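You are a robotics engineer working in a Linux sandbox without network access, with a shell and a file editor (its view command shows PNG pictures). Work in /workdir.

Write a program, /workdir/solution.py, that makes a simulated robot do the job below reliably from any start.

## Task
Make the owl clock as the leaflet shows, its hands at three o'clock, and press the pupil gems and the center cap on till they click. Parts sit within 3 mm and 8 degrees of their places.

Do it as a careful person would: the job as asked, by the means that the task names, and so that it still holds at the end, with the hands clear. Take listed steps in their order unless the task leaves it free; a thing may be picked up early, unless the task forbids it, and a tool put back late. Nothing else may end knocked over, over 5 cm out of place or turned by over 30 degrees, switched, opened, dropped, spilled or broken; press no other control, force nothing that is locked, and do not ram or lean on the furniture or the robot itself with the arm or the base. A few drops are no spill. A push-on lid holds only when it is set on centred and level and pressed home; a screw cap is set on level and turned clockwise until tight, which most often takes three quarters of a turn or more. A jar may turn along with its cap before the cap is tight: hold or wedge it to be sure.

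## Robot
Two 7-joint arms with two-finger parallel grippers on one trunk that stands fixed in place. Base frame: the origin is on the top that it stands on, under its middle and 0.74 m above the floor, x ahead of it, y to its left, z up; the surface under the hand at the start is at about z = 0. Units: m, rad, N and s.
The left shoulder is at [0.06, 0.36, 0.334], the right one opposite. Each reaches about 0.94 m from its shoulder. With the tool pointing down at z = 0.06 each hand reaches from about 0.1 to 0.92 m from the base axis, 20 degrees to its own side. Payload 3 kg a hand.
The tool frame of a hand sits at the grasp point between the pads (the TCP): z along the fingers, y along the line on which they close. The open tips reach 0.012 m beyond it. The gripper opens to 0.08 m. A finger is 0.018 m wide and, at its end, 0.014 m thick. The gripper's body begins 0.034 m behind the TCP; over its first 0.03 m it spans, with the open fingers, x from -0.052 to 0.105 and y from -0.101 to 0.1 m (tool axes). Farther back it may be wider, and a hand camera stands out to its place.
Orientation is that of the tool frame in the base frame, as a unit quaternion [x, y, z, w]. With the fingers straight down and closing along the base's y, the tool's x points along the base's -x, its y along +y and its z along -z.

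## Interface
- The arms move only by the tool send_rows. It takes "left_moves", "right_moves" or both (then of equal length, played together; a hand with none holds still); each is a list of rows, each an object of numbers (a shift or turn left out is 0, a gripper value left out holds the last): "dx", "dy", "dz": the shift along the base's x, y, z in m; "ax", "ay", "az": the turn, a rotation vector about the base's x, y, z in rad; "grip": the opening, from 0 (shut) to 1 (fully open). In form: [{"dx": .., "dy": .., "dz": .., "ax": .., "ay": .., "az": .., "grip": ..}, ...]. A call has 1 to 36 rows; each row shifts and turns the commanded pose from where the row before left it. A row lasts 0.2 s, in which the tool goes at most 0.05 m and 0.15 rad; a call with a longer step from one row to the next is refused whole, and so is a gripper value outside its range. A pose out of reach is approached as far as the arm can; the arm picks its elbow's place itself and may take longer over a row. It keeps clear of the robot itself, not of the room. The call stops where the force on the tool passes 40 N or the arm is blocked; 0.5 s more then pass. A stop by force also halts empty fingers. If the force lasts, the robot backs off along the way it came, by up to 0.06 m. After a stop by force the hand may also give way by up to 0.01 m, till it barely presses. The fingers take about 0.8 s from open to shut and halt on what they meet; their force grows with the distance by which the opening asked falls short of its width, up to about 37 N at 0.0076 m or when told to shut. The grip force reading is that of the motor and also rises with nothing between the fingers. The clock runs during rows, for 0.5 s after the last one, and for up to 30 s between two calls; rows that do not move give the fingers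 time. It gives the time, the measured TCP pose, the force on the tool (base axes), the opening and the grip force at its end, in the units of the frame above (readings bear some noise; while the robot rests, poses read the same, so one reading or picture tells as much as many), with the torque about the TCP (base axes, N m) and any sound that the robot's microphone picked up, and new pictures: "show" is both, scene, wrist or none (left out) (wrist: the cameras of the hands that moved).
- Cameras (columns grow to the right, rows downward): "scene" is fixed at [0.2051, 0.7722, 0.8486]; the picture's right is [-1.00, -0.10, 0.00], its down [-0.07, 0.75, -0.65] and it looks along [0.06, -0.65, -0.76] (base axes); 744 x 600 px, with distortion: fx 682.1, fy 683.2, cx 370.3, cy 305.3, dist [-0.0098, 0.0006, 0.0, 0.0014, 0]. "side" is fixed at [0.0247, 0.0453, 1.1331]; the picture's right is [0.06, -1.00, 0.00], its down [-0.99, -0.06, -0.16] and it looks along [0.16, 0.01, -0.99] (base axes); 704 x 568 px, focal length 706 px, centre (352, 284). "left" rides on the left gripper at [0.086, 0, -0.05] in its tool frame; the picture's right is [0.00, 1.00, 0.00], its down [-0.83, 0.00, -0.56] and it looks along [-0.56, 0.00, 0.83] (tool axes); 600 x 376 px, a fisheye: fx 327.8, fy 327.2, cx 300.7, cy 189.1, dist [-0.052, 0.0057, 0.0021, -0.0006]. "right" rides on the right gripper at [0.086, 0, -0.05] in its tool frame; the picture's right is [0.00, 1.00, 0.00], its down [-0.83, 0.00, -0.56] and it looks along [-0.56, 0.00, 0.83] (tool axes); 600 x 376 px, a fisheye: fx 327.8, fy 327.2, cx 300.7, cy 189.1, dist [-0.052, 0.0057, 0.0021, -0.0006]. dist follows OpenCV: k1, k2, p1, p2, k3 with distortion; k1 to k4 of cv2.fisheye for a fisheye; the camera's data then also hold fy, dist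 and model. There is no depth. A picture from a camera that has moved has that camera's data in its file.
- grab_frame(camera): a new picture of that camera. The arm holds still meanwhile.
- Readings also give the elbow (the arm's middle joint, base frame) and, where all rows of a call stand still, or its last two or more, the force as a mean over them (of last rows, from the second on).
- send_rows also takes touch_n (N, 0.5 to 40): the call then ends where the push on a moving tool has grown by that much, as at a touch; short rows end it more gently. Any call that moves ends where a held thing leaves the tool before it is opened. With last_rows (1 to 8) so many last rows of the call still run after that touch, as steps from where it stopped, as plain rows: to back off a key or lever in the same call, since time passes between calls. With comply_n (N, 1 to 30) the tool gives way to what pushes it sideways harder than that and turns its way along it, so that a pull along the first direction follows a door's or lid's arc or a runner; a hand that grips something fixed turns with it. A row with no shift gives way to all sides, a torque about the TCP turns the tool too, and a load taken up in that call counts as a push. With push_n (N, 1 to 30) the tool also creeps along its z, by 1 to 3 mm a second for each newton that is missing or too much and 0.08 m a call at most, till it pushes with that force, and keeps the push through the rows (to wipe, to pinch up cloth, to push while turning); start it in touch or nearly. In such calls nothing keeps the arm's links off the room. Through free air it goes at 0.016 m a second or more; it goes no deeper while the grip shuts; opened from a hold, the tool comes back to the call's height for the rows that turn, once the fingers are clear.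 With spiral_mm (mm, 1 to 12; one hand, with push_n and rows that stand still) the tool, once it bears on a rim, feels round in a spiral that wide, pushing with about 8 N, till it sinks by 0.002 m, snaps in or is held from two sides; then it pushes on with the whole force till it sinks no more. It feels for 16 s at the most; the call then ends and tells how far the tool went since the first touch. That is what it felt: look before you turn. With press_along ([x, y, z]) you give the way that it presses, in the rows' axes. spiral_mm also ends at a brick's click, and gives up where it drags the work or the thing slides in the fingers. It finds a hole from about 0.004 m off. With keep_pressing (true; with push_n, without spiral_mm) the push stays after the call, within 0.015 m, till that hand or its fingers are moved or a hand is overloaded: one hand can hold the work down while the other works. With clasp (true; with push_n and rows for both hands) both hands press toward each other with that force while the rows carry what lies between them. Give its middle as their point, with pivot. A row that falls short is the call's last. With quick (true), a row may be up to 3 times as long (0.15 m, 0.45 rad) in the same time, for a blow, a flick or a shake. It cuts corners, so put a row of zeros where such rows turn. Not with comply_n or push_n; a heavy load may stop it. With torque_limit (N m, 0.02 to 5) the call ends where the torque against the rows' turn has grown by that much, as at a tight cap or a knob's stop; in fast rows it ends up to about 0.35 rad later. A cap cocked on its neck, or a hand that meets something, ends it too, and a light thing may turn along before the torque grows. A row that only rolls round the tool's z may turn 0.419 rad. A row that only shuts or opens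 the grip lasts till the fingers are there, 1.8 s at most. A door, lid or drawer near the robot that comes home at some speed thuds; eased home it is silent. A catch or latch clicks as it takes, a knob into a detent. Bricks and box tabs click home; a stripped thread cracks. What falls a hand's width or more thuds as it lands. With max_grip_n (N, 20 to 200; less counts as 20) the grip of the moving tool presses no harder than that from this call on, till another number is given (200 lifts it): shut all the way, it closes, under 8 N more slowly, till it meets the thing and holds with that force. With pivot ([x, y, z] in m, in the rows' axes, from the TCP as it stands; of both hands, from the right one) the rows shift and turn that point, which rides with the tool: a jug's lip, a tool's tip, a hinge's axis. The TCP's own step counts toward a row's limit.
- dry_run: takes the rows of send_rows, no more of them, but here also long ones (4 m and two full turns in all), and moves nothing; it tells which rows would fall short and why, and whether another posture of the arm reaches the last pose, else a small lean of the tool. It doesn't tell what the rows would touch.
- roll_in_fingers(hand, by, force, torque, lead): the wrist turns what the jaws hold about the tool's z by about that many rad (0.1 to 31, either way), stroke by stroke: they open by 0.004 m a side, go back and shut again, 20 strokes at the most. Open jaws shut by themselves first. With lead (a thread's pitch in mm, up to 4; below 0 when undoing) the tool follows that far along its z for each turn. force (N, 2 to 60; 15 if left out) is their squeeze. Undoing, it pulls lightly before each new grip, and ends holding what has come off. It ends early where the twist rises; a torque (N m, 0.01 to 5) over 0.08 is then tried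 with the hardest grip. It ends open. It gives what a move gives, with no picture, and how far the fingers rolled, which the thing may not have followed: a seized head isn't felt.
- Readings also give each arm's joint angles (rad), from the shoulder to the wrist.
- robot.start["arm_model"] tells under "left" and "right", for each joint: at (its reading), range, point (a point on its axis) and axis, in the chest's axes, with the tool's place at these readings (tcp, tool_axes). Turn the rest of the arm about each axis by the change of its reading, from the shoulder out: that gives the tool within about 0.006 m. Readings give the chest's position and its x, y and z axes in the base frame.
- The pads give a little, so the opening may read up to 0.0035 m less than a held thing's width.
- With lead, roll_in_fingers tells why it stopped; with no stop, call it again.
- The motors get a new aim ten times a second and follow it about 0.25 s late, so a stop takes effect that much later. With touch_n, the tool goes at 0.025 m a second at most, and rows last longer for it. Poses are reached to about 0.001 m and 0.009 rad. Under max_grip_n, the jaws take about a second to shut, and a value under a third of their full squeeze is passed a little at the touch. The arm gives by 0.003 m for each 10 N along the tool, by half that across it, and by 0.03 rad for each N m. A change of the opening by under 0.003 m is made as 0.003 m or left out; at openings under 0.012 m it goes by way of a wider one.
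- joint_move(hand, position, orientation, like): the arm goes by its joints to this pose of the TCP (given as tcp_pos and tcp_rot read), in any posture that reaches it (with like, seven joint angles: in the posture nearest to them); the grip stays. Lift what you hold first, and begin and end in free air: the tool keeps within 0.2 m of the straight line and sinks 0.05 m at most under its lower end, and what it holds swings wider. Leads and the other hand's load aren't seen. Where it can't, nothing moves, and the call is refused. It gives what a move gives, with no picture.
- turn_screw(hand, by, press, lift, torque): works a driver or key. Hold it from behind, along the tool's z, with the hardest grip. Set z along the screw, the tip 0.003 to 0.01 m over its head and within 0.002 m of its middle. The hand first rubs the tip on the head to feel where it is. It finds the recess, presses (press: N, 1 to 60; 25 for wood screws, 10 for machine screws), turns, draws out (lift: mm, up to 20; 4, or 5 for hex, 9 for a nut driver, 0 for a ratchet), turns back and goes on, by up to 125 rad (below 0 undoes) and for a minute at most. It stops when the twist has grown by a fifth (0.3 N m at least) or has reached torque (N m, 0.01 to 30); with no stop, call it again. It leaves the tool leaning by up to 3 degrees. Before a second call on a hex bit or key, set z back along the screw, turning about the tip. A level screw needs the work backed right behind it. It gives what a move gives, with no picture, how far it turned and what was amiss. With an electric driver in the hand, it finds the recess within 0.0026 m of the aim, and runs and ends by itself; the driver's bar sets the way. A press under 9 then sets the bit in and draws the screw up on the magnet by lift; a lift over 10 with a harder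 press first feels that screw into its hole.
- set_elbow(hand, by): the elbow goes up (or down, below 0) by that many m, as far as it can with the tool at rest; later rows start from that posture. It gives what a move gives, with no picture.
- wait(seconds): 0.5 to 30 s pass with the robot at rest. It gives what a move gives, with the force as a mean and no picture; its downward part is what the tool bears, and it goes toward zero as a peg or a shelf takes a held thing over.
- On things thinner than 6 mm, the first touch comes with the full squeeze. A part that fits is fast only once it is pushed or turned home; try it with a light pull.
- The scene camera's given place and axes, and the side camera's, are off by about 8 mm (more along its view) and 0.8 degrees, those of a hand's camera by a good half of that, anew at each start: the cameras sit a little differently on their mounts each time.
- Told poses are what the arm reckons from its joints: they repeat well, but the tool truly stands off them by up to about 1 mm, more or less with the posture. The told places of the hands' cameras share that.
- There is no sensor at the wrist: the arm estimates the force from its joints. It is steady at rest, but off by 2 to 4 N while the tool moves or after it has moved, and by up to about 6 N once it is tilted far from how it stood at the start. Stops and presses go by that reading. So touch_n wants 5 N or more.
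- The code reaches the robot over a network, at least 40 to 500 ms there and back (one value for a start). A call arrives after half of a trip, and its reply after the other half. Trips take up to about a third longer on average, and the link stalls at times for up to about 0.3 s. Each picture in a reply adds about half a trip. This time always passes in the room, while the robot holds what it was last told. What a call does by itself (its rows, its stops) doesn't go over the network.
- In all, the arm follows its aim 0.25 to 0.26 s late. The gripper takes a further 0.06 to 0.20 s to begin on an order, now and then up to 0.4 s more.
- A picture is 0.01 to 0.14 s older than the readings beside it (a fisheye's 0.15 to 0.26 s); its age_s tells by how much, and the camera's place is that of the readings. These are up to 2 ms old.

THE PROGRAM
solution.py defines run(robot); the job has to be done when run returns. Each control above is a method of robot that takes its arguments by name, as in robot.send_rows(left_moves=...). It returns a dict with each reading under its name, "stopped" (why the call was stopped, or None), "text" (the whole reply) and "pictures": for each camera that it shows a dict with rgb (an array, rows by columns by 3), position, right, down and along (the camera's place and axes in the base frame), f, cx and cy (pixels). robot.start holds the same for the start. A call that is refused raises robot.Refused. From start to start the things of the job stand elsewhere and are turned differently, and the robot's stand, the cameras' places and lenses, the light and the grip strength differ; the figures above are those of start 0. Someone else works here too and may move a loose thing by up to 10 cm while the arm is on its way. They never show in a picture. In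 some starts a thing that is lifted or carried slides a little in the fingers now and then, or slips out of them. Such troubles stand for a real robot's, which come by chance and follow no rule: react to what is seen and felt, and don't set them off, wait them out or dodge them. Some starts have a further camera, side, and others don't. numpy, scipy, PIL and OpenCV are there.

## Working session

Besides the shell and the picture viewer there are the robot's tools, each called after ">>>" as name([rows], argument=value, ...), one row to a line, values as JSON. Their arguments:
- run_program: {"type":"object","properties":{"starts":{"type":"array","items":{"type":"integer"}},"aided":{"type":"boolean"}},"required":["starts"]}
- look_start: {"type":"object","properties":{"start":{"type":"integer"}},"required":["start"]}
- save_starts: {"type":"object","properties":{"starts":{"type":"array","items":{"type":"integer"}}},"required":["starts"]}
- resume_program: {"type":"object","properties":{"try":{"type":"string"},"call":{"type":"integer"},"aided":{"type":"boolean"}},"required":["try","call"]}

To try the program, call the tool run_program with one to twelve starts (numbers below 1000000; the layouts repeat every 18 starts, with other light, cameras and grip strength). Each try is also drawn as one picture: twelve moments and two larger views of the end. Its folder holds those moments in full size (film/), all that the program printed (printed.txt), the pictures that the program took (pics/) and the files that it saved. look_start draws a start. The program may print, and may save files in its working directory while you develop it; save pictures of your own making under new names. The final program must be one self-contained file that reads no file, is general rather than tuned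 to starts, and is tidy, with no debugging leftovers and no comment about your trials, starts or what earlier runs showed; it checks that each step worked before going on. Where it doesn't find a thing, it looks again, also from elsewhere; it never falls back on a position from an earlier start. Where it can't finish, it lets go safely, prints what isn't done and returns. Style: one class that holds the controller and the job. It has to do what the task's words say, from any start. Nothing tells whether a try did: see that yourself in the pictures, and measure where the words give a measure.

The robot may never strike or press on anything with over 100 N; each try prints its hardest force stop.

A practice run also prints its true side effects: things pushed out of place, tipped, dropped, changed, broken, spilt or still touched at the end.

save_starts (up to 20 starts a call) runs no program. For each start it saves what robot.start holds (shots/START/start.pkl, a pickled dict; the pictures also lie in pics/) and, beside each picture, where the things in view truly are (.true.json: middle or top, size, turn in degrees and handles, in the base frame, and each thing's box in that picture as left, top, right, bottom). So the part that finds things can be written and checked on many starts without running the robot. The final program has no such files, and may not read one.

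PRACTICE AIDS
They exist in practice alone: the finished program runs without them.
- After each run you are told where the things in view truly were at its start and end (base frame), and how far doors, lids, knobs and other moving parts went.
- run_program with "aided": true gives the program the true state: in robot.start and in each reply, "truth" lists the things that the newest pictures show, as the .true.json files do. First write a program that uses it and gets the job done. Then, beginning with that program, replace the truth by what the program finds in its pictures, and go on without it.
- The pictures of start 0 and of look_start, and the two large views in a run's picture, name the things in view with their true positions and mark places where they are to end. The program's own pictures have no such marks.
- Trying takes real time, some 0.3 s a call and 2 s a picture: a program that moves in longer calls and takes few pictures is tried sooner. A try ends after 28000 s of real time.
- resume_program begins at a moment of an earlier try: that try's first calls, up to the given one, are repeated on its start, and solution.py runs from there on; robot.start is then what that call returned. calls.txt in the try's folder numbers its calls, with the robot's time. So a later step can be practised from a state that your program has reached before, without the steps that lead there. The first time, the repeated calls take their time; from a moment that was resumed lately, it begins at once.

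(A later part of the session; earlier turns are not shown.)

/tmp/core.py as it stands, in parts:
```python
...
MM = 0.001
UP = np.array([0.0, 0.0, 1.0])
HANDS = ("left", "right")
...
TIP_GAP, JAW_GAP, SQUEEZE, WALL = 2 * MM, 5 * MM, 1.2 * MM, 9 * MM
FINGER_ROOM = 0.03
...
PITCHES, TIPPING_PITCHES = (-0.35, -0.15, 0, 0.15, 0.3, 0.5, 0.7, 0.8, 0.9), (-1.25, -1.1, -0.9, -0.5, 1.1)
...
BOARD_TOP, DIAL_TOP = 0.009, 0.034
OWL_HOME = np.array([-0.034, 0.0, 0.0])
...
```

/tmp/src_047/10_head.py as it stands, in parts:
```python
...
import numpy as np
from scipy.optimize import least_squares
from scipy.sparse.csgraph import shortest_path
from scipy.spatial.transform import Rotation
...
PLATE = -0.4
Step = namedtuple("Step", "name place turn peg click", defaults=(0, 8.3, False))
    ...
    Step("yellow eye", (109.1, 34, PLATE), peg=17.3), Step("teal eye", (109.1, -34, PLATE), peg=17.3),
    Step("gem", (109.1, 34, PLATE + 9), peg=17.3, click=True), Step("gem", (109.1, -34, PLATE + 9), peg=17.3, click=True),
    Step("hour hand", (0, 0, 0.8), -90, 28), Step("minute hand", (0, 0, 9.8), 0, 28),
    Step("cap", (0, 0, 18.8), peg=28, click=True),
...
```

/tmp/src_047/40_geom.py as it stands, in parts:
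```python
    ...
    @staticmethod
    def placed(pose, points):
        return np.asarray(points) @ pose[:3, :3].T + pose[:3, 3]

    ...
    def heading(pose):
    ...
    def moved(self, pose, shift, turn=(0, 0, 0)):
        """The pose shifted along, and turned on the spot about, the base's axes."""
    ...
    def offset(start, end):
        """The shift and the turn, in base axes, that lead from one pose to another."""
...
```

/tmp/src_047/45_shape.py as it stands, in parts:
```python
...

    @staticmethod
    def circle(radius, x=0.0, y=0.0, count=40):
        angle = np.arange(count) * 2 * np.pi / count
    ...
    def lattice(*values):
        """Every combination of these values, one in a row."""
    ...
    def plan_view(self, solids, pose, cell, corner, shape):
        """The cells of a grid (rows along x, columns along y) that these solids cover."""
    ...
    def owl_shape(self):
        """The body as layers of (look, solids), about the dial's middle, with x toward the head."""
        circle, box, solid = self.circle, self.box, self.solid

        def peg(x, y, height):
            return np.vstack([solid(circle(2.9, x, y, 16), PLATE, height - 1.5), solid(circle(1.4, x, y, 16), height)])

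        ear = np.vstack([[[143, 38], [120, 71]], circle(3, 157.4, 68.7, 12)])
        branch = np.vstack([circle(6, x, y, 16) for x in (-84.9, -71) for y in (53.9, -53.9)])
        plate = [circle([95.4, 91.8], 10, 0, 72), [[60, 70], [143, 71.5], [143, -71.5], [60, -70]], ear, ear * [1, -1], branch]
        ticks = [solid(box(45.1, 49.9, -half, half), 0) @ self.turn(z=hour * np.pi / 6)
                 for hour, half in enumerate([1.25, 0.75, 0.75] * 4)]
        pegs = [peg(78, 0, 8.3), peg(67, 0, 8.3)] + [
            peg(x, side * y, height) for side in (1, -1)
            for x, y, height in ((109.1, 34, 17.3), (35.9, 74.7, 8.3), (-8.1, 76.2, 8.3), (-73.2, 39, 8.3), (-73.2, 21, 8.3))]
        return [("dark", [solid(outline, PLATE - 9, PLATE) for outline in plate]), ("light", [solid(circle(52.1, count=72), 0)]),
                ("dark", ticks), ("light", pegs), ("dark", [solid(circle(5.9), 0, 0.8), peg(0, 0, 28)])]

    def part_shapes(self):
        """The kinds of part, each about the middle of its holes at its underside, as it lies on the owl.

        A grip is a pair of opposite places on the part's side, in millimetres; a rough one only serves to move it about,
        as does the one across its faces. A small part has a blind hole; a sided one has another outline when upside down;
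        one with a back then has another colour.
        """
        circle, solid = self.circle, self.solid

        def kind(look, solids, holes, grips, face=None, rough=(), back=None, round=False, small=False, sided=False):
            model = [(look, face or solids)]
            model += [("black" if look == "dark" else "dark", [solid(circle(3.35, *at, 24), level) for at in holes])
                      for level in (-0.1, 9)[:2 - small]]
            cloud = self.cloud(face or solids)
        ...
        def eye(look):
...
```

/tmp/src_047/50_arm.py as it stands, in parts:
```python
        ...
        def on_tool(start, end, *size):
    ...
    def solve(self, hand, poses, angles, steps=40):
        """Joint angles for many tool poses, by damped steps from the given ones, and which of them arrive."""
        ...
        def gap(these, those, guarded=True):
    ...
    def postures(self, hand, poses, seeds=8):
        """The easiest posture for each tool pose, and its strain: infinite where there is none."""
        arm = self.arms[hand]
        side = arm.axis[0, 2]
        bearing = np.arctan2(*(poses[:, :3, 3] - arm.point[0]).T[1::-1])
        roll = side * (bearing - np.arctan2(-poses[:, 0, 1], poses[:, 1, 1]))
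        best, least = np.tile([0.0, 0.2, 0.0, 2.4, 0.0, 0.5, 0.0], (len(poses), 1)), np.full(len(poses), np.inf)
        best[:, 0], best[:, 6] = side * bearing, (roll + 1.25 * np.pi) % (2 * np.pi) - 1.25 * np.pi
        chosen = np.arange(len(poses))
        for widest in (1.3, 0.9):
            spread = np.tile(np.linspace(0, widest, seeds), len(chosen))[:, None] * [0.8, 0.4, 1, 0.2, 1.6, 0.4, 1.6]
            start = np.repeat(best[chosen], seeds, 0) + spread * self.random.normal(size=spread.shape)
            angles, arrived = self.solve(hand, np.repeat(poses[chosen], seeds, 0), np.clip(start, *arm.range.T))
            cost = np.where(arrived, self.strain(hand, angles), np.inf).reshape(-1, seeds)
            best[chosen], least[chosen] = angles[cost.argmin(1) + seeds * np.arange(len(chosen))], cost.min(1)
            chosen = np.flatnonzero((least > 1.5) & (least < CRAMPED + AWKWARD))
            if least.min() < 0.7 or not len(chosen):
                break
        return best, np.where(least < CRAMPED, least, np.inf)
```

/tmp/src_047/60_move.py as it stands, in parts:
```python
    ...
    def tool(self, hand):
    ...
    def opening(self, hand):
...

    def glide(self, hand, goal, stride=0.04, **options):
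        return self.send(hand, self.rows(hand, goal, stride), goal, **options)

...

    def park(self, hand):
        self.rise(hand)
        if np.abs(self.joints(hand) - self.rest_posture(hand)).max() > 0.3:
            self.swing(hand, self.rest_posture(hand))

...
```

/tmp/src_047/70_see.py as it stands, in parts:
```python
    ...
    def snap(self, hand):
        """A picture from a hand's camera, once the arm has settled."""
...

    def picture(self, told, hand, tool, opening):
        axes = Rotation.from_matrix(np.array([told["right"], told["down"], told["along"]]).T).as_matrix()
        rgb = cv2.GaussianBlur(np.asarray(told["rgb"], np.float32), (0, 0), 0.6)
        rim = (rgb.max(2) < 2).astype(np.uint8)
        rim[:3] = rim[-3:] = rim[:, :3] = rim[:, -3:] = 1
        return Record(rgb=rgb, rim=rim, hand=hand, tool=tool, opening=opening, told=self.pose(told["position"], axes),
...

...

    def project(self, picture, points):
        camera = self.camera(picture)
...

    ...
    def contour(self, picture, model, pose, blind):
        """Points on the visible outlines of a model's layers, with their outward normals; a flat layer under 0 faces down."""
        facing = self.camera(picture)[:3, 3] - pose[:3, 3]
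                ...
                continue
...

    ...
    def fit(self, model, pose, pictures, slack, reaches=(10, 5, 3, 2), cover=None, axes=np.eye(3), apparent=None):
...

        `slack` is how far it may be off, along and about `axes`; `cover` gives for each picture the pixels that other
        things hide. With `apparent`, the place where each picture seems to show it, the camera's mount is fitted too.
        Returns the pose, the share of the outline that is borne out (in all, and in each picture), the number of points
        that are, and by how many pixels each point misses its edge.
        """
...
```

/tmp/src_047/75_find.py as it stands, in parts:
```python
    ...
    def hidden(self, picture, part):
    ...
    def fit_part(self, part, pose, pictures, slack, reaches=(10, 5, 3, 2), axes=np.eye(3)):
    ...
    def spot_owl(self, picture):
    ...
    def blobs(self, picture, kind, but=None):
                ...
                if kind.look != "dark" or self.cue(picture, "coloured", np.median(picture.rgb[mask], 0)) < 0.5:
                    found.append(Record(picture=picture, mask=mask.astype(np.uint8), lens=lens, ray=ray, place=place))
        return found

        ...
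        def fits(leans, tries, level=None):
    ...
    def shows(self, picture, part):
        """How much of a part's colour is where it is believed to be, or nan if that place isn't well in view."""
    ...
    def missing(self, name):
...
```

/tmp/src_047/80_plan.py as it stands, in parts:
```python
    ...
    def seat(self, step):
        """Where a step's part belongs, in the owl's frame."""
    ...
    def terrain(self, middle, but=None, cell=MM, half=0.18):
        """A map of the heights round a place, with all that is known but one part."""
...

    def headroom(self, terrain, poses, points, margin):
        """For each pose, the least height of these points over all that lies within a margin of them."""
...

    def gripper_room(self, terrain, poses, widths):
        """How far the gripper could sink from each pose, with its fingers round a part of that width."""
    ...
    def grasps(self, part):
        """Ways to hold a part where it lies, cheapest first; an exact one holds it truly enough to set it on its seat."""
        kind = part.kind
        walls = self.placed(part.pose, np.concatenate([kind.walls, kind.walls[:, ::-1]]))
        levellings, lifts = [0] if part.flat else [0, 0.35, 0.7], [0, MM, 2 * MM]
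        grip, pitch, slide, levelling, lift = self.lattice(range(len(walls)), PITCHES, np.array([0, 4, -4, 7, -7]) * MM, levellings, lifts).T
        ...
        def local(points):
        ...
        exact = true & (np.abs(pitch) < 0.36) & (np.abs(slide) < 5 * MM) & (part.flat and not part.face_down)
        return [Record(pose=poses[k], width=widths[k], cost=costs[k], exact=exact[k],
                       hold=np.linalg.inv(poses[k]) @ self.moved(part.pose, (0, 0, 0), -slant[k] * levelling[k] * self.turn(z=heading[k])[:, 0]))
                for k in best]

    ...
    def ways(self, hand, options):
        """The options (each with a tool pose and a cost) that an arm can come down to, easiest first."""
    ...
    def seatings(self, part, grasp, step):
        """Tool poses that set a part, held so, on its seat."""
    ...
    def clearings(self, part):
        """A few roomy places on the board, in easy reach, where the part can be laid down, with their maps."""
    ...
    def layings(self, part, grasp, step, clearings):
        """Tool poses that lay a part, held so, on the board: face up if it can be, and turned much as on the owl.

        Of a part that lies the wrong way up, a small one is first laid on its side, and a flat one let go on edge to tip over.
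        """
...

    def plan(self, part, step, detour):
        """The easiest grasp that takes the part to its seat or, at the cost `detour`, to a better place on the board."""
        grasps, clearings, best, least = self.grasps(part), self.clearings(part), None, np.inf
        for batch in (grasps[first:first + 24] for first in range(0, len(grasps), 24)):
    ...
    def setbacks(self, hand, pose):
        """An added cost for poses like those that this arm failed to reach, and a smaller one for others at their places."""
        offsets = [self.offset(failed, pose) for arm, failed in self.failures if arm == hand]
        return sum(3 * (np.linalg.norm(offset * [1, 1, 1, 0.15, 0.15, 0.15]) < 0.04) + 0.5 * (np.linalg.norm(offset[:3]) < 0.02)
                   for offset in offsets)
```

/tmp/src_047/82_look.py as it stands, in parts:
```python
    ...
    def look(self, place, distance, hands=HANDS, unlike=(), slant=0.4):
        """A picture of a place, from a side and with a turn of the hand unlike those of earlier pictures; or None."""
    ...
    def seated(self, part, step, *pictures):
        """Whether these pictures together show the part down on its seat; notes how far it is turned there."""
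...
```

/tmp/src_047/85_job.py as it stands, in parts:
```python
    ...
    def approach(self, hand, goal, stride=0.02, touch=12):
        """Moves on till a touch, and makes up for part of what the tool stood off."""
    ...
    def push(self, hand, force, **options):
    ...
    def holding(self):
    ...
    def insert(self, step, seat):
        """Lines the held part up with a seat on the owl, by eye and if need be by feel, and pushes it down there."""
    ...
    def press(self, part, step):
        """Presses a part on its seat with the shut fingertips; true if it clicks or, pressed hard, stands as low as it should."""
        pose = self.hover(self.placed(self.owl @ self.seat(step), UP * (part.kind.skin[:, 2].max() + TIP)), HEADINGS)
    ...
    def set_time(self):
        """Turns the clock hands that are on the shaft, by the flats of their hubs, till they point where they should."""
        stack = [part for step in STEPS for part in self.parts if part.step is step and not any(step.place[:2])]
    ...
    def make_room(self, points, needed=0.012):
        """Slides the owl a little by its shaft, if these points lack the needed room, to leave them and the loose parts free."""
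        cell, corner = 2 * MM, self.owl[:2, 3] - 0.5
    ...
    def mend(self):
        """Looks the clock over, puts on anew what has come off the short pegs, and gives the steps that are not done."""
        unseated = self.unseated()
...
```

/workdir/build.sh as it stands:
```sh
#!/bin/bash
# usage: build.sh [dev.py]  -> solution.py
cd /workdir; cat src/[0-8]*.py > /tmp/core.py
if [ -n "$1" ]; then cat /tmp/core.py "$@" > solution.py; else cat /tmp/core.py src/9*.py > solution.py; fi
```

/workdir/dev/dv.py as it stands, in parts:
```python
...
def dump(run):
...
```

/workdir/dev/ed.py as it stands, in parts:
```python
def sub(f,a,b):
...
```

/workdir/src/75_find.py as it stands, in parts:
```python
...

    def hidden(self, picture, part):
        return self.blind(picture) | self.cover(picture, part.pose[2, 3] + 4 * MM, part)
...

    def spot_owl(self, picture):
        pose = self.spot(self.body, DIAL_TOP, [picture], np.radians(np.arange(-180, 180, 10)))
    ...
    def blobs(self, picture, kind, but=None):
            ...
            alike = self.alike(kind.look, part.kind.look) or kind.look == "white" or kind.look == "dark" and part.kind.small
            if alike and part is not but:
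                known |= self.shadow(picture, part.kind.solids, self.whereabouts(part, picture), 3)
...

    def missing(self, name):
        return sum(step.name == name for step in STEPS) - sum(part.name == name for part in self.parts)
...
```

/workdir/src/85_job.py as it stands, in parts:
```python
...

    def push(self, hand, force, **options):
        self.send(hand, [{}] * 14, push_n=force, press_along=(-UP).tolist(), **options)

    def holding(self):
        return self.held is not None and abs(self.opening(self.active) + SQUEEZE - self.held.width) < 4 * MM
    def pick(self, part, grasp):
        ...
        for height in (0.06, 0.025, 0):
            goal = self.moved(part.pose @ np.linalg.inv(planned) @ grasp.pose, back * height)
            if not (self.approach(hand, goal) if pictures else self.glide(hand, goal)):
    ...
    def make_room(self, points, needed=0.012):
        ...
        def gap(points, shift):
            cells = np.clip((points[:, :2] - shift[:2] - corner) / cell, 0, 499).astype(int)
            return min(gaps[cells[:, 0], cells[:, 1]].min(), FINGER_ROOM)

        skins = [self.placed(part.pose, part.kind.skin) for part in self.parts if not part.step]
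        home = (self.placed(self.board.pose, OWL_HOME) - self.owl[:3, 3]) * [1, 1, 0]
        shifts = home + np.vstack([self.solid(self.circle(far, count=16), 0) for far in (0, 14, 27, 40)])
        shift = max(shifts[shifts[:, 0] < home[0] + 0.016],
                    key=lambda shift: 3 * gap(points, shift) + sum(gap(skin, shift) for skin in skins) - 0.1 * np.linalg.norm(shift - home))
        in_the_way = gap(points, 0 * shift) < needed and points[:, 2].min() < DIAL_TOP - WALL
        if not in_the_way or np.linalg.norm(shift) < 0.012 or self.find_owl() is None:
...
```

```bash
cd /workdir; cat > /tmp/e.py <<'EOF'
import sys; sys.path.insert(0,'dev')
from ed import *
sub('10_head.py','from scipy.optimize import least_squares\n','')
sub('10_head.py','''    Step("gem", (109.1, 34, PLATE + 9), peg=17.3, click=True), Step("gem"''','''    Step("gem", (109.1, 34, PLATE + 9), peg=17.3, click=True),
    Step("gem"''')
sub('75_find.py','lens=lens, ','')
sub('80_plan.py','''    def headroom(self, terrain''','''    @staticmethod
    def headroom(terrain''')
# docstrings that were too long
sub('45_shape.py','''        A grip is a pair of opposite places on the part's side, in millimetres; a rough one only serves to move it about,
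        as does the one across its faces. A small part has a blind hole; a sided one has another outline when upside down;
        one with a back then has another colour.''','''        A grip is a pair of opposite places on the part's side, in millimetres; a rough one only serves to move it
        about, as does the one across its faces. A small part has a blind hole; a sided one has another outline when
        upside down; one with a back then has another colour.''')
sub('70_see.py','''        """Points on the visible outlines of a model's layers, with their outward normals; a flat layer under 0 faces down."""''',
'''        """Points on the visible outlines of a model's layers, with their outward normals.

        A flat layer shows from above or, if it lies under the model's origin, from below.
        """''')
sub('70_see.py','''        `slack` is how far it may be off, along and about `axes`; `cover` gives for each picture the pixels that other
        things hide. With `apparent`, the place where each picture seems to show it, the camera's mount is fitted too.
        Returns the pose, the share of the outline that is borne out (in all, and in each picture), the number of points
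        that are, and by how many pixels each point misses its edge.''','''        `slack` is how far it may be off, along and about `axes`; `cover` gives for each picture the pixels that other
        things hide. With `apparent`, the place where each picture seems to show it, the camera's mount is fitted too.
        Returns the pose, the share of the outline that is borne out (in all, and in each picture), the number of
        points that are, and by how many pixels each point misses its edge.''')
sub('80_plan.py','"""Ways to hold a part where it lies, cheapest first; an exact one holds it truly enough to set it on its seat."""','"""Ways to hold a part where it lies, cheapest first; an exact one is true enough to set it on its seat."""')
sub('80_plan.py','''        Of a part that lies the wrong way up, a small one is first laid on its side, and a flat one let go on edge to tip over.''','''        Of a part that lies the wrong way up, a small one is first laid on its side, and a flat one is let go on edge,
        to tip over.''')
sub('80_plan.py','"""The easiest grasp that takes the part to its seat or, at the cost `detour`, to a better place on the board."""','"""The easiest grasp that takes the part to its seat or, at the cost `detour`, to a clear place first."""')
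sub('80_plan.py','"""An added cost for poses like those that this arm failed to reach, and a smaller one for others at their places."""','"""An added cost for poses like those that this arm failed to reach, and a smaller one for others there."""')
sub('85_job.py','''"""Presses a part on its seat with the shut fingertips; true if it clicks or, pressed hard, stands as low as it should."""''','''"""Presses a part on its seat with the shut fingertips; true if it clicks or, pressed hard, stands home."""''')
sub('85_job.py','"""Turns the clock hands that are on the shaft, by the flats of their hubs, till they point where they should."""','"""Turns the clock hands that are on the shaft, by the flats of their hubs, till they point as they should."""')
sub('85_job.py','"""Slides the owl a little by its shaft, if these points lack the needed room, to leave them and the loose parts free."""','"""If these points lack the needed room, slides the owl by its shaft till they and the loose parts lie free."""')
sub('85_job.py','"""Looks the clock over, puts on anew what has come off the short pegs, and gives the steps that are not done."""','"""Looks the clock over, puts on anew what has come off the short pegs, and gives the steps not done."""')
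EOF
python3 /tmp/e.py; cat > dev/wrap.py <<'EOF'
"""re-wraps lines over 120 columns in src/ without changing the AST"""
import glob,ast,io,tokenize
W=120
def once(text):
    L=text.split('\n'); toks=list(tokenize.generate_tokens(io.StringIO(text).readline)); stack=[]; cands={}; prev=None
    for t in toks:
        if t.type in(tokenize.NL,tokenize.NEWLINE,tokenize.INDENT,tokenize.DEDENT,tokenize.COMMENT): continue
        r,c=t.start
        if stack and prev and prev.end[0]==r and len(L[r-1])>W:
            binary=prev.type in(tokenize.NAME,tokenize.NUMBER) and prev.string not in('in','if','else','and','or','not') or prev.string in ')]'
            pr={'for':0,'if':.3,'else':.6,'or':.2,'and':.3}.get(t.string,.1 if prev.string==',' else {'+':.5,'-':.5,'|':.4,'&':.45,'*':.8,'@':.8}.get(t.string) if binary else None)
            ind=stack[-1][1]+1
            if pr is not None and len(L[r-1][:c].rstrip())<=W and ind+len(L[r-1][c:])<=W and ind<c-12:
                cands.setdefault(r,[]).append((len(stack)+pr+ind/200-c/600,c,ind))
        if t.type==tokenize.OP and t.string in '([{': stack.append(t.start)
        if t.type==tokenize.OP and t.string in ')]}': stack.pop()
        prev=t
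    for r in sorted(cands):
        _,c,ind=min(cands[r]); L[r-1]=L[r-1][:c].rstrip()+'\n'+' '*ind+L[r-1][c:]; return '\n'.join(L)
    return text
for f in sorted(glob.glob('/workdir/src/[4-8]*.py')):
    t0='class A:\n'+open(f).read(); t=t0
    while (u:=once(t))!=t: t=u
    assert ast.dump(ast.parse(t))==ast.dump(ast.parse(t0)); open(f,'w').write(t[9:])
EOF
rm -rf /tmp/src_w; cp -r src /tmp/src_w; python3 dev/wrap.py; diff -r /tmp/src_w src | grep '^>' | cut -c3-; echo ----; awk 'length>120{print FILENAME": "$0}' src/*.py
```

```text
        tip = np.vstack([self.solid(self.box(-9, 9, gap, gap + 12), 10),
                         self.solid(self.box(-10, 10, gap, gap + 18), -10)])
        shank = np.vstack([self.solid(self.box(-10, 10, gap + 3, gap + 18), -10),
                           self.solid(self.box(-11, 11, gap + 3, gap + 27), -45)])
        plate = [circle([95.4, 91.8], 10, 0, 72), [[60, 70], [143, 71.5], [143, -71.5], [60, -70]], ear, ear * [1, -1],
                 branch]
            for x, y, height in ((109.1, 34, 17.3), (35.9, 74.7, 8.3), (-8.1, 76.2, 8.3), (-73.2, 39, 8.3),
                                 (-73.2, 21, 8.3))]
        return [("dark", [solid(outline, PLATE - 9, PLATE) for outline in plate]),
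                ("light", [solid(circle(52.1, count=72), 0)]),
        foot = [np.vstack([circle(4, x, y, 16) for x in (4, -5) for y in (14, -14)])] + [circle(6.3, -8.9, y, 24)
                                                                                         for y in (-11.8, 0, 11.8)]
        askew = [((-3.1 + x, y), (-3.1 - x, -y)) for x, side in ((13.9, 5.1), (14.7, 9.5), (9.6, 17), (6, 18.4))
                 for y in (side, -side)]
        cap = np.vstack([solid(circle(radius), level)
                         for radius, level in ((7.8, 0), (7.8, 8.8), (7, 12.2), (4.8, 13.5), (2, 14.4))])
            6: on_tool((0, 0, -0.17), (0, 0, -0.125), 2, 0.048)
                 + on_tool((0, -0.07, -0.068), (0, 0.07, -0.068), 5, 0.036, 0.008)
        base = (self.balls((x, y, 0.19), (x, y, 0.26), 2, 0.066)
                + self.balls((x, y, 0.06), (x - 0.08, y, 0.06), 2, 0.09)
                + self.balls((x, y, 0.13), (x, y, 0.13), 1, 0.092)
                + self.balls((x - 0.11, y - 0.05, 0), (x - 0.11, y + 0.05, 0), 2, 0.06))
            step = (slope @ np.linalg.solve(slope.transpose(0, 2, 1) @ slope + 3e-4 * np.eye(6),
                                            error[..., None]))[..., 0]
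        mast = (self.balls((0, 0, 0.025), (0, 0, 0.025), 1, 0.05)
                + self.balls((0.05, 0, 0.088), (-0.08, 0, 0.088), 5, 0.028)
                + self.balls((0, 0, 0.12), (-0.13, 0, 0.83), 16, 0.026)
                + self.balls((-0.13, -0.08, 0.88), (-0.13, 0.08, 0.88), 3, 0.07))
        leaflet = np.maximum(0.808 * (LEAFLET_FOOT - x) + 0.589 * z,
                             np.maximum(self.leaflet[0] - y, y - self.leaflet[1]))
        return self.picture(self.robot.grab_frame(camera=hand)["pictures"][hand], hand, self.tool(hand),
                            self.opening(hand))
        return local[..., :2] * (angle * np.polyval(picture.bend,
                                                    angle ** 2) / radius)[..., None] * picture.focal + picture.middle
            shift = steps[3:-3][best[1]] + 0.25 * (before - after)[best] / np.minimum((before + after - 2 * peak)[best],
                                                                                      -1e-6)
                    gradient, miss = (along[:3] - along[3]).T / 1e-5, np.nan_to_num(edge - along[3] - extra[k, 3],
                                                                                    nan=1e3)
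                    slope[:, :12] = np.c_[gradient, np.cross(points - pose[:3, 3], gradient),
                                          -gradient @ picture.told[:3, :3],
        return Record(pose=pose, support=(misses < 1).sum() / max(len(misses), 1), shares=shares,
                      points=(misses < 1).sum(), misses=misses)
                pixels = self.project(blob.picture,
                                      middle + (kind.cloud - kind.middle) @ turns.transpose(0, 2, 1)).astype(np.float32)
            found += fits([(0, 0)] + [lean * way for lean,
                                      count in ((0.4, 4), (0.9, 4), (1.57, 16), (2.3, 4))[:3 + kind.sided]
            if self.shows(picture, part) < (2 if wanted and self.alike(self.kinds[wanted].look, part.kind.look)
                                            else 0.15):
                fits = sorted(((fit.support - 0.15 * self.doubts(fit.pose), fit) for fit in fits),
                              key=lambda rated: -rated[0])
        heights = np.where((y > self.leaflet[0]) & (y < self.leaflet[1]),
                           np.maximum(x - LEAFLET_FOOT, 0) * LEAFLET_SLOPE, 0)
        things = [(self.board.solids, self.board.pose)] + [(solids, self.owl)
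                                                           for _, solids in (self.body[0], *self.body[-2:])]
                heights = np.maximum(heights, self.plan_view([solid], pose, cell, corner, shape)
                                     * self.placed(pose, solid)[:, 2].max())
        finger = np.vstack([self.lattice(across, [-3, 1, 5, 9, 12], [TIP / MM]),
                            self.lattice(across, [-3, 8, 18], [-10]),
                          self.lattice([-52], [-40, -20, 0, 20, 40], [-55]),
                          self.lattice([72, 88, 105], [-20, 0, 20], [-36])]) * MM
        grip, pitch, slide, levelling, lift = self.lattice(range(len(walls)), PITCHES, np.array([0, 4, -4, 7, -7]) * MM,
                                                           levellings, lifts).T
        corner = np.c_[np.sign(pitch) * -PAD * np.minimum(np.abs(pitch) / 0.8, 1) + slide, 0 * pitch,
                       np.full(len(grip), TIP)]
        depth = np.maximum(WALL / 2 - TIP_GAP - PAD * np.abs(np.sin(pitch)) * (1 - np.abs(pitch)),
                           0.6 * WALL * np.sin(self.lean(part.pose)))
        poses[:, 2, 3] += np.maximum(0.8 * TIP_GAP
                                     - self.gripper_room(self.terrain(part.pose[:3, 3], part), poses, widths), 0) + lift
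        fouled = ((skin[..., 0] < PAD + 1.2 * MM) & (skin[..., 2] < 0.0305)
                  & (skin[..., 1] > widths[:, None] / 2 + 3.5 * MM)).any(1)
            costs += 3 * ((np.linalg.norm(poses[:, :2, 3] - bump[:2, 3], axis=1) < 12 * MM)
                          & (np.abs(poses[:, :3, 1] @ bump[:3, 1]) > 0.85))
                       hold=np.linalg.inv(poses[k])
                       @ self.moved(part.pose, (0, 0, 0), -slant[k] * levelling[k] * self.turn(z=heading[k])[:, 0]))
        room = self.headroom(terrain, np.array([self.moved(part.pose, shift) for shift in shifts]), part.kind.skin,
                             3.5 * MM)
        fouled = self.gripper_room(terrain, np.array([self.moved(tool, shift) for shift in shifts]),
                                   part.width) < -3 * MM
        ways = [Record(**vars(option), hand=hand, above=high[k],
                       total=option.cost + strain[k] + self.setbacks(hand, option.pose))
        poses = np.array([seat @ self.pose(axes=self.turn(z=turn)) @ np.linalg.inv(grasp.hold)
                          for turn in (HEADINGS if part.kind.round else [0])])
        room = cv2.distanceTransform((np.abs(terrain.heights - self.board.pose[2, 3]) < MM).astype(np.uint8),
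                                     cv2.DIST_L2, 5) * 4 * MM
        askew = np.abs(np.angle(np.exp(1j * (np.arctan2(lying[:, 1, 0], lying[:, 0, 0])
                                             - self.heading(self.owl @ self.seat(step))))))
        poses, costs, margins = poses[chosen], costs[chosen], np.where(pitch[chosen] < PITCHES[0], 3 * MM,
                                                                       0.3 * TIP_GAP)
            options += [Record(pose=self.moved(poses[k], UP * drop[k]), cost=costs[k] + 200 * drop[k])
                        for k in np.flatnonzero(drop < 0.08)]
            for pick in sorted(picks, key=lambda pick: pick.total + 0.3 * (pick.hand != self.active)
                               + detour * (not pick.exact))[:8]:
                        options = self.seatings(part, pick, step) if final else self.layings(part, pick, step,
                                                                                             clearings)
        return sum(3 * (np.linalg.norm(offset * [1, 1, 1, 0.15, 0.15, 0.15]) < 0.04)
                   + 0.5 * (np.linalg.norm(offset[:3]) < 0.02)
                fit = self.fit(self.body, self.laid(self.owl, DIAL_TOP), pictures, FLAT, (8, 8, 5, 3, 2, 2),
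                               apparent=np.array(apparent))
            near = [blob for blob in self.blobs(picture, part.kind, part)
                    if np.linalg.norm(blob.place - place) < 0.13] if picture else []
        if self.seated(part, step, first) or self.seated(part, step, self.look(part.pose[:3, 3], 0.18, unlike=[first],
                                                                               slant=0.6)):
                self.bumps += [part.pose @ np.linalg.inv(planned)
                               @ grasp.pose] * ("force" in str(self.state["stopped"]))
            fit = self.fit_part(part, self.pose([*part.pose[:2, 3], planned[2, 3]], planned[:3, :3]), pictures, slack,
                                (12, 6, 3, 2))
        slid = self.offset(self.moved(part.sight, part.sight[:3, :3] @ part.kind.middle),
                           self.moved(sight, sight[:3, :3] @ part.kind.middle))
                all(self.glide(self.active, self.moved(pose, shift, UP * turn), 0.005, touch_n=20)
                    for shift, turn in moves)
                headings = headings[np.abs(np.cos(headings - self.heading(pointers[-1].pose)
                                                  - pointers[-1].askew)) > 0.85]
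            self.guide(self.placed(part.pose, UP * (3.3 * MM + TIP)), headings, 18 * MM,
                       [(lift, 0), (lift, -np.clip(part.askew, -1, 1))])
        gaps = cv2.distanceTransform(1 - self.plan_view(self.body[0][1], self.owl, cell, corner, (500, 500)),
                                     cv2.DIST_L2, 5) * cell
                    key=lambda shift: 3 * gap(points, shift) + sum(gap(skin, shift) for skin in skins)
                    - 0.1 * np.linalg.norm(shift - home))
                if (found or strayed) and self.make_room(self.placed(part.pose, part.kind.skin),
                                                         0.012 if grasp else FINGER_ROOM):
----
src/60_move.py:         between = start + (goal - start) * self.random.uniform(0, 1, (150, 7)) + self.random.normal(0, 0.4, (150, 7)) - [0, 0.3, 0, 0.3, 0, 0, 0]
src/75_find.py:             alike = self.alike(kind.look, part.kind.look) or kind.look == "white" or kind.look == "dark" and part.kind.small
src/75_find.py:         """The pose that best explains these blobs of one part: lying flat and face up, unless it clearly lies otherwise."""
src/80_plan.py:         costs = 1.5 * np.abs(pitch) + 150 * np.abs(slide) + 5 * np.maximum(0.7 - held, 0) + np.abs(slant) * (1 + 4 * levelling) + 200 * lift + ~true
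src/80_plan.py:         """The way back from a tool pose, for a unit of height: up between the jaws, and backward too if the tool lies low."""
src/80_plan.py:         costs += 0.3 * np.abs(pitch) + 3 * np.abs(roll) + 0.2 * askew * (not part.kind.round) + 0.1 * (1 + poses[:, 0, 0])
src/82_look.py:         """Looks for a missing part near a place and all over the table, then again with the owl slid away from there."""
src/82_look.py:         """Checks a part that was just put on, if need be from another side too, and counts it as fitted if it is home."""
src/85_job.py:         self.held, part.width, part.hold = part, picture.opening + SQUEEZE, inward @ part.pose if part.flat else grasp.hold
```

```bash
cd /workdir; cat > /tmp/e.py <<'EOF'
import sys,re; sys.path.insert(0,'dev')
def rs(f,start,end,new):
    """replace from the line that holds `start` through the line that holds `end` (first after it)"""
    f='/workdir/src/'+f; s=open(f).read(); assert s.count(start)==1,(f,start,s.count(start))
    a=s.index(start); b=s.index(end,a); a=s.rfind('\n',0,a)+1; b=s.index('\n',b+len(end))
    open(f,'w').write(s[:a]+new.strip('\n')+s[b:])
f='45_shape.py'
rs(f,'plate = [circle([95.4','branch]','''
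        head = [[60, 70], [143, 71.5], [143, -71.5], [60, -70]]
        plate = [circle([95.4, 91.8], 10, 0, 72), head, ear, ear * [1, -1], branch]''')
rs(f,'pegs = [peg(78','(-73.2, 21, 8.3))]','''
        paired = (109.1, 34, 17.3), (35.9, 74.7, 8.3), (-8.1, 76.2, 8.3), (-73.2, 39, 8.3), (-73.2, 21, 8.3)
        pegs = [peg(78, 0, 8.3), peg(67, 0, 8.3)] + [peg(x, side * y, top) for side in (1, -1) for x, y, top in paired]''')
rs(f,'foot = [np.vstack','11.8)]','''
        toes = [circle(6.3, -8.9, y, 24) for y in (-11.8, 0, 11.8)]
        foot = [np.vstack([circle(4, x, y, 16) for x in (4, -5) for y in (14, -14)]), *toes]''')
f='50_arm.py'
rs(f,'+ on_tool((0, -0.07','0.008)','            + on_tool((0, -0.07, -0.068), (0, 0.07, -0.068), 5, 0.036, 0.008)')
rs(f,'step = (slope @','[..., 0]','''
            damped = slope.transpose(0, 2, 1) @ slope + 3e-4 * np.eye(6)
            step = (slope @ np.linalg.solve(damped, error[..., None]))[..., 0]''')
rs('60_move.py','between = start','0, 0, 0]','''
        between = start + (goal - start) * self.random.uniform(0, 1, (150, 7))
        between += self.random.normal(0, 0.4, (150, 7)) - [0, 0.3, 0, 0.3, 0, 0, 0]''')
f='70_see.py'
rs(f,'return self.picture(self.robot','self.opening(hand))','''
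        told = self.robot.grab_frame(camera=hand)["pictures"][hand]
        return self.picture(told, hand, self.tool(hand), self.opening(hand))''')
rs(f,'return local[..., :2] *','picture.middle','''
        scale = angle * np.polyval(picture.bend, angle ** 2) / radius
        return local[..., :2] * scale[..., None] * picture.focal + picture.middle''')
rs(f,'shift = steps[3:-3]','-1e-6)','''
            bend = np.minimum((before + after - 2 * peak)[best], -1e-6)
            shift = steps[3:-3][best[1]] + 0.25 * (before - after)[best] / bend''')
rs(f,'gradient, miss =','nan=1e3)','''
                    gradient = (along[:3] - along[3]).T / 1e-5
                    miss = np.nan_to_num(edge - along[3] - extra[k, 3], nan=1e3)''')
f='75_find.py'
rs(f,'alike = self.alike(kind.look','is not but:','''
            grey = kind.look == "white" or kind.look == "dark" and part.kind.small
            if (grey or self.alike(kind.look, part.kind.look)) and part is not but:''')
rs(f,'pixels = self.project(blob.picture,','np.float32)','''
                clouds = middle + (kind.cloud - kind.middle) @ turns.transpose(0, 2, 1)
                pixels = self.project(blob.picture, clouds).astype(np.float32)''')
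rs(f,'"""The pose that best explains','otherwise."""','''        """The pose that best explains these blobs of one part: flat and face up, unless it clearly lies otherwise."""''')
rs(f,'found += fits([(0, 0)] + [lean','], 6)','''
            tilts = ((0.4, 4), (0.9, 4), (1.57, 16), (2.3, 4))[:3 + kind.sided]
            leans = [lean * way for lean, count in tilts for way in self.circle(1, count=1 if kind.round else count)]
            found += fits([(0, 0), *leans], 6)''')
rs(f,'if self.shows(picture, part) < (2','else 0.15):','''
            claimed = wanted and self.alike(self.kinds[wanted].look, part.kind.look)
            if self.shows(picture, part) < (np.inf if claimed else 0.15):''')
f='80_plan.py'
rs(f,'things = [(self.board.solids','[:, 2].max())','''
        things = [(solids, self.owl) for _, solids in (self.body[0], *self.body[-2:])]
        things += [(part.kind.solids, part.pose) for part in self.parts if part is not but]
        for solids, pose in [(self.board.solids, self.board.pose), *things]:
            for solid in solids:
                top = self.placed(pose, solid)[:, 2].max()
                heights = np.maximum(heights, self.plan_view([solid], pose, cell, corner, shape) * top)''')
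rs(f,'levellings, lifts = [0] if','levellings, lifts).T','''
        slides, lifts = np.array([0, 4, -4, 7, -7]) * MM, [0, MM, 2 * MM]
        levellings = [0] if part.flat else [0, 0.35, 0.7]
        grip, pitch, slide, levelling, lift = self.lattice(range(len(walls)), PITCHES, slides, levellings, lifts).T''')
rs(f,'poses[:, 2, 3] += np.maximum(0.8','+ lift','''
        room = self.gripper_room(self.terrain(part.pose[:3, 3], part), poses, widths)
        poses[:, 2, 3] += np.maximum(0.8 * TIP_GAP - room, 0) + lift''')
rs(f,'costs = 1.5 * np.abs(pitch)','~true','''
        costs = (1.5 * np.abs(pitch) + 150 * np.abs(slide) + 5 * np.maximum(0.7 - held, 0)
                 + np.abs(slant) * (1 + 4 * levelling) + 200 * lift + ~true)''')
rs(f,'return [Record(pose=poses[k], width','for k in best]','''
        lying = [self.moved(part.pose, 0, -slant[k] * levelling[k] * self.turn(z=heading[k])[:, 0]) for k in best]
        return [Record(pose=poses[k], width=widths[k], cost=costs[k], exact=exact[k],
                       hold=np.linalg.inv(poses[k]) @ pose) for k, pose in zip(best, lying)]''')
rs(f,'room = self.headroom(terrain, np.array([self.moved(part.pose','< -3 * MM','''
        poses, tools = (np.array([self.moved(pose, shift) for shift in shifts]) for pose in (part.pose, tool))
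        room = self.headroom(terrain, poses, part.kind.skin, 3.5 * MM)
        caught = (part.pose[2, 3] - room > DIAL_TOP - 4 * MM) & (part.pose[2, 3] < DIAL_TOP - WALL)
        fouled = self.gripper_room(terrain, tools, part.width) < -3 * MM''')
rs(f,'"""The way back from a tool','low."""','''        """The way back from a tool pose, per unit of height: up between the jaws, and backward too if it lies low."""''')
rs(f,'room = cv2.distanceTransform((np.abs','* 4 * MM','''
        bare = np.abs(terrain.heights - self.board.pose[2, 3]) < MM
        room = cv2.distanceTransform(bare.astype(np.uint8), cv2.DIST_L2, 5) * 4 * MM''')
rs(f,'askew = np.abs(np.angle','))))))','''
        turned = np.arctan2(lying[:, 1, 0], lying[:, 0, 0]) - self.heading(self.owl @ self.seat(step))
        askew = np.arccos(np.cos(turned)) * (not part.kind.round)''')
rs(f,'costs += 0.3 * np.abs(pitch)','0.3 * TIP_GAP)','''
        costs += 0.3 * np.abs(pitch) + 3 * np.abs(roll) + 0.2 * askew + 0.1 * (1 + poses[:, 0, 0])
        chosen = np.argsort(costs)[:160]
        poses, costs = poses[chosen], costs[chosen]
        margins = np.where(pitch[chosen] < PITCHES[0], 3 * MM, 0.3 * TIP_GAP)''')
rs(f,'grasps, clearings, best, least =','return best','''
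        def effort(pick, final):
            return pick.total + 0.3 * (pick.hand != self.active) + detour * (not final)

        grasps, places, best, least = self.grasps(part), self.clearings(part), None, np.inf
        for batch in (grasps[first:first + 24] for first in range(0, len(grasps), 24)):
            picks = [way for hand in HANDS if batch[0].cost < least for way in self.ways(hand, batch)]
            for pick in sorted(picks, key=lambda pick: effort(pick, pick.exact))[:8]:
                for final in (True, False) if pick.exact else (False,):
                    if effort(pick, final) + 0.15 < least:
                        options = self.seatings(part, pick, step) if final else self.layings(part, pick, step, places)
                        totals = [way.total for way in self.ways(pick.hand, options)]
                        cost = effort(pick, final) + min(totals, default=np.inf)
                        if cost < least:
                            best, least = Record(**vars(pick), final=final), cost
        return best''')
rs(f,'return sum(3 * (np.linalg.norm(offset','in offsets)','''
        alike = sum(np.linalg.norm(offset * [1, 1, 1, 0.15, 0.15, 0.15]) < 0.04 for offset in offsets)
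        return 3 * alike + 0.5 * sum(np.linalg.norm(offset[:3]) < 0.02 for offset in offsets)''')
f='82_look.py'
rs(f,'"""Looks for a missing part','there."""','''        """Looks for a missing part near a place and all over the table, then again with the owl slid aside."""''')
rs(f,'"""Checks a part that was just','home."""','''        """Checks a part that was just put on, if need be from another side too, and counts it as fitted if home."""''')
rs(f,'if self.seated(part, step, first) or','slant=0.6)):','''
        if (self.seated(part, step, first)
                or self.seated(part, step, self.look(part.pose[:3, 3], 0.18, unlike=[first], slant=0.6))):''')
f='85_job.py'
rs(f,'goal = self.moved(part.pose @ np.linalg.inv(planned)','(12, 6, 3, 2))','''
            target = part.pose @ np.linalg.inv(planned) @ grasp.pose
            goal = self.moved(target, back * height)
            if not (self.approach(hand, goal) if pictures else self.glide(hand, goal)):
                if "force" in str(self.state["stopped"]):
                    self.bumps.append(target)
                return False
            pictures.append(self.snap(hand))
            guess = self.pose([*part.pose[:2, 3], planned[2, 3]], planned[:3, :3])
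            fit = self.fit_part(part, guess, pictures, slack, (12, 6, 3, 2))''')
rs(f,'self.held, part.width, part.hold = part','grasp.hold','''
        self.held, part.width = part, picture.opening + SQUEEZE
        part.hold = inward @ part.pose if part.flat else grasp.hold''')
rs(f,'all(self.glide(self.active','in moves)','''
                for shift, turn in moves:
                    if not self.glide(self.active, self.moved(pose, shift, UP * turn), 0.005, touch_n=20):
                        break''')
rs(f,'headings = headings[np.abs(np.cos','> 0.85]','''
                upper_blade = self.heading(pointers[-1].pose) + pointers[-1].askew
                headings = headings[np.abs(np.cos(headings - upper_blade)) > 0.85]''')
rs(f,'gaps = cv2.distanceTransform(1 -','* cell','''
        plate = self.plan_view(self.body[0][1], self.owl, cell, corner, (500, 500))
        gaps = cv2.distanceTransform(1 - plate, cv2.DIST_L2, 5) * cell
        skins = [self.placed(part.pose, part.kind.skin) for part in self.parts if not part.step]
        home = (self.placed(self.board.pose, OWL_HOME) - self.owl[:3, 3]) * [1, 1, 0]''')
rs(f,'return min(gaps[cells','shift - home))','''
            return min(gaps[cells[:, 0], cells[:, 1]].min(), FINGER_ROOM)

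        def worth(shift):
            return 3 * gap(points, shift) + sum(gap(skin, shift) for skin in skins) - 0.1 * np.linalg.norm(shift - home)

        shifts = home + np.vstack([self.solid(self.circle(far, count=16), 0) for far in (0, 14, 27, 40)])
        shift = max(shifts[shifts[:, 0] < home[0] + 0.016], key=worth)''')
rs(f,'if (found or strayed) and','FINGER_ROOM):','''
                skin = self.placed(part.pose, part.kind.skin)
                if (found or strayed) and self.make_room(skin, 0.012 if grasp else FINGER_ROOM):''')
from ed import *
for f,name,doc in [('40_geom.py','def placed(pose, points):','Points given in a pose\'s frame, in the frame that the pose stands in.'),
  ('60_move.py','def glide(self, hand, goal, stride=0.04, **options):','Moves the tool straight to the goal; true if it gets there.'),
  ('60_move.py','def park(self, hand):','Takes an arm up and out of the way.'),
  ('70_see.py','def picture(self, told, hand, tool, opening):','A fisheye picture with its camera\'s data and the hand\'s state.'),
  ('70_see.py','def project(self, picture, points):','The pixels at which the picture shows these points.'),
  ('75_find.py','def hidden(self, picture, part):','The pixels in which the fingers or other things may hide a part.'),
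  ('75_find.py','def spot_owl(self, picture):','Finds the owl anywhere in a picture; false if it isn\'t there.'),
  ('75_find.py','def missing(self, name):','How many parts of this name have not been found.'),
  ('85_job.py','def push(self, hand, force, **options):','Pushes straight down with this force.'),
  ('85_job.py','def holding(self):','Whether the fingers still stand as far apart as the held part is wide.')]:
    sub(f,name+'\n',name+'\n        """'+doc+'"""\n')
EOF
python3 /tmp/e.py; awk 'length>120{print FILENAME": "$0}' src/*.py; ./build.sh; python3 -c "import solution"; sed -n '/def make_room/,/return found/p' src/85_job.py; cd dev; sed -i 's/flat=t\[.tilt.\]<=1,step=None/flat=t["tilt"]<=1,face_down=False,step=None/' t_plan.py; OMP_NUM_THREADS=1 python3 t_plan.py 1 5 2>&1 | tail -3
```

```text
    def make_room(self, points, needed=0.012):
        """If these points lack the needed room, slides the owl by its shaft till they and the loose parts lie free."""
        cell, corner = 2 * MM, self.owl[:2, 3] - 0.5
        plate = self.plan_view(self.body[0][1], self.owl, cell, corner, (500, 500))
        gaps = cv2.distanceTransform(1 - plate, cv2.DIST_L2, 5) * cell
        skins = [self.placed(part.pose, part.kind.skin) for part in self.parts if not part.step]
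        home = (self.placed(self.board.pose, OWL_HOME) - self.owl[:3, 3]) * [1, 1, 0]

        def gap(points, shift):
            cells = np.clip((points[:, :2] - shift[:2] - corner) / cell, 0, 499).astype(int)
            return min(gaps[cells[:, 0], cells[:, 1]].min(), FINGER_ROOM)

        def worth(shift):
            return 3 * gap(points, shift) + sum(gap(skin, shift) for skin in skins) - 0.1 * np.linalg.norm(shift - home)

        shifts = home + np.vstack([self.solid(self.circle(far, count=16), 0) for far in (0, 14, 27, 40)])
        shift = max(shifts[shifts[:, 0] < home[0] + 0.016], key=worth)
        in_the_way = gap(points, 0 * shift) < needed and points[:, 2].min() < DIAL_TOP - WALL
        if not in_the_way or np.linalg.norm(shift) < 0.012 or self.find_owl() is None:
            return False
        self.guide(self.placed(self.owl, UP * (20 * MM + TIP)), HEADINGS, 8 * MM, [(shift, 0)])
        found = self.find_owl() is not None
        self.berth, self.doubted = self.owl[:3, 3], []
        return found
1 15s  wing:r wing:l foot:l3.1 foot:ls2.7>l beak:l yell:l teal:l gem:r gem:r hour:NONE(0) minu:l1.8 cap:l
5 15s  wing:r wing:l foot:r3.6 foot:ls4.8>l beak:l yell:l teal:r gem:r gem:r1.0 hour:l minu:ls1.1>l cap:l
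```

```bash
cd /workdir; ./build.sh dev/log.py; python3 -c "import solution"
```

```text
(no output)
```

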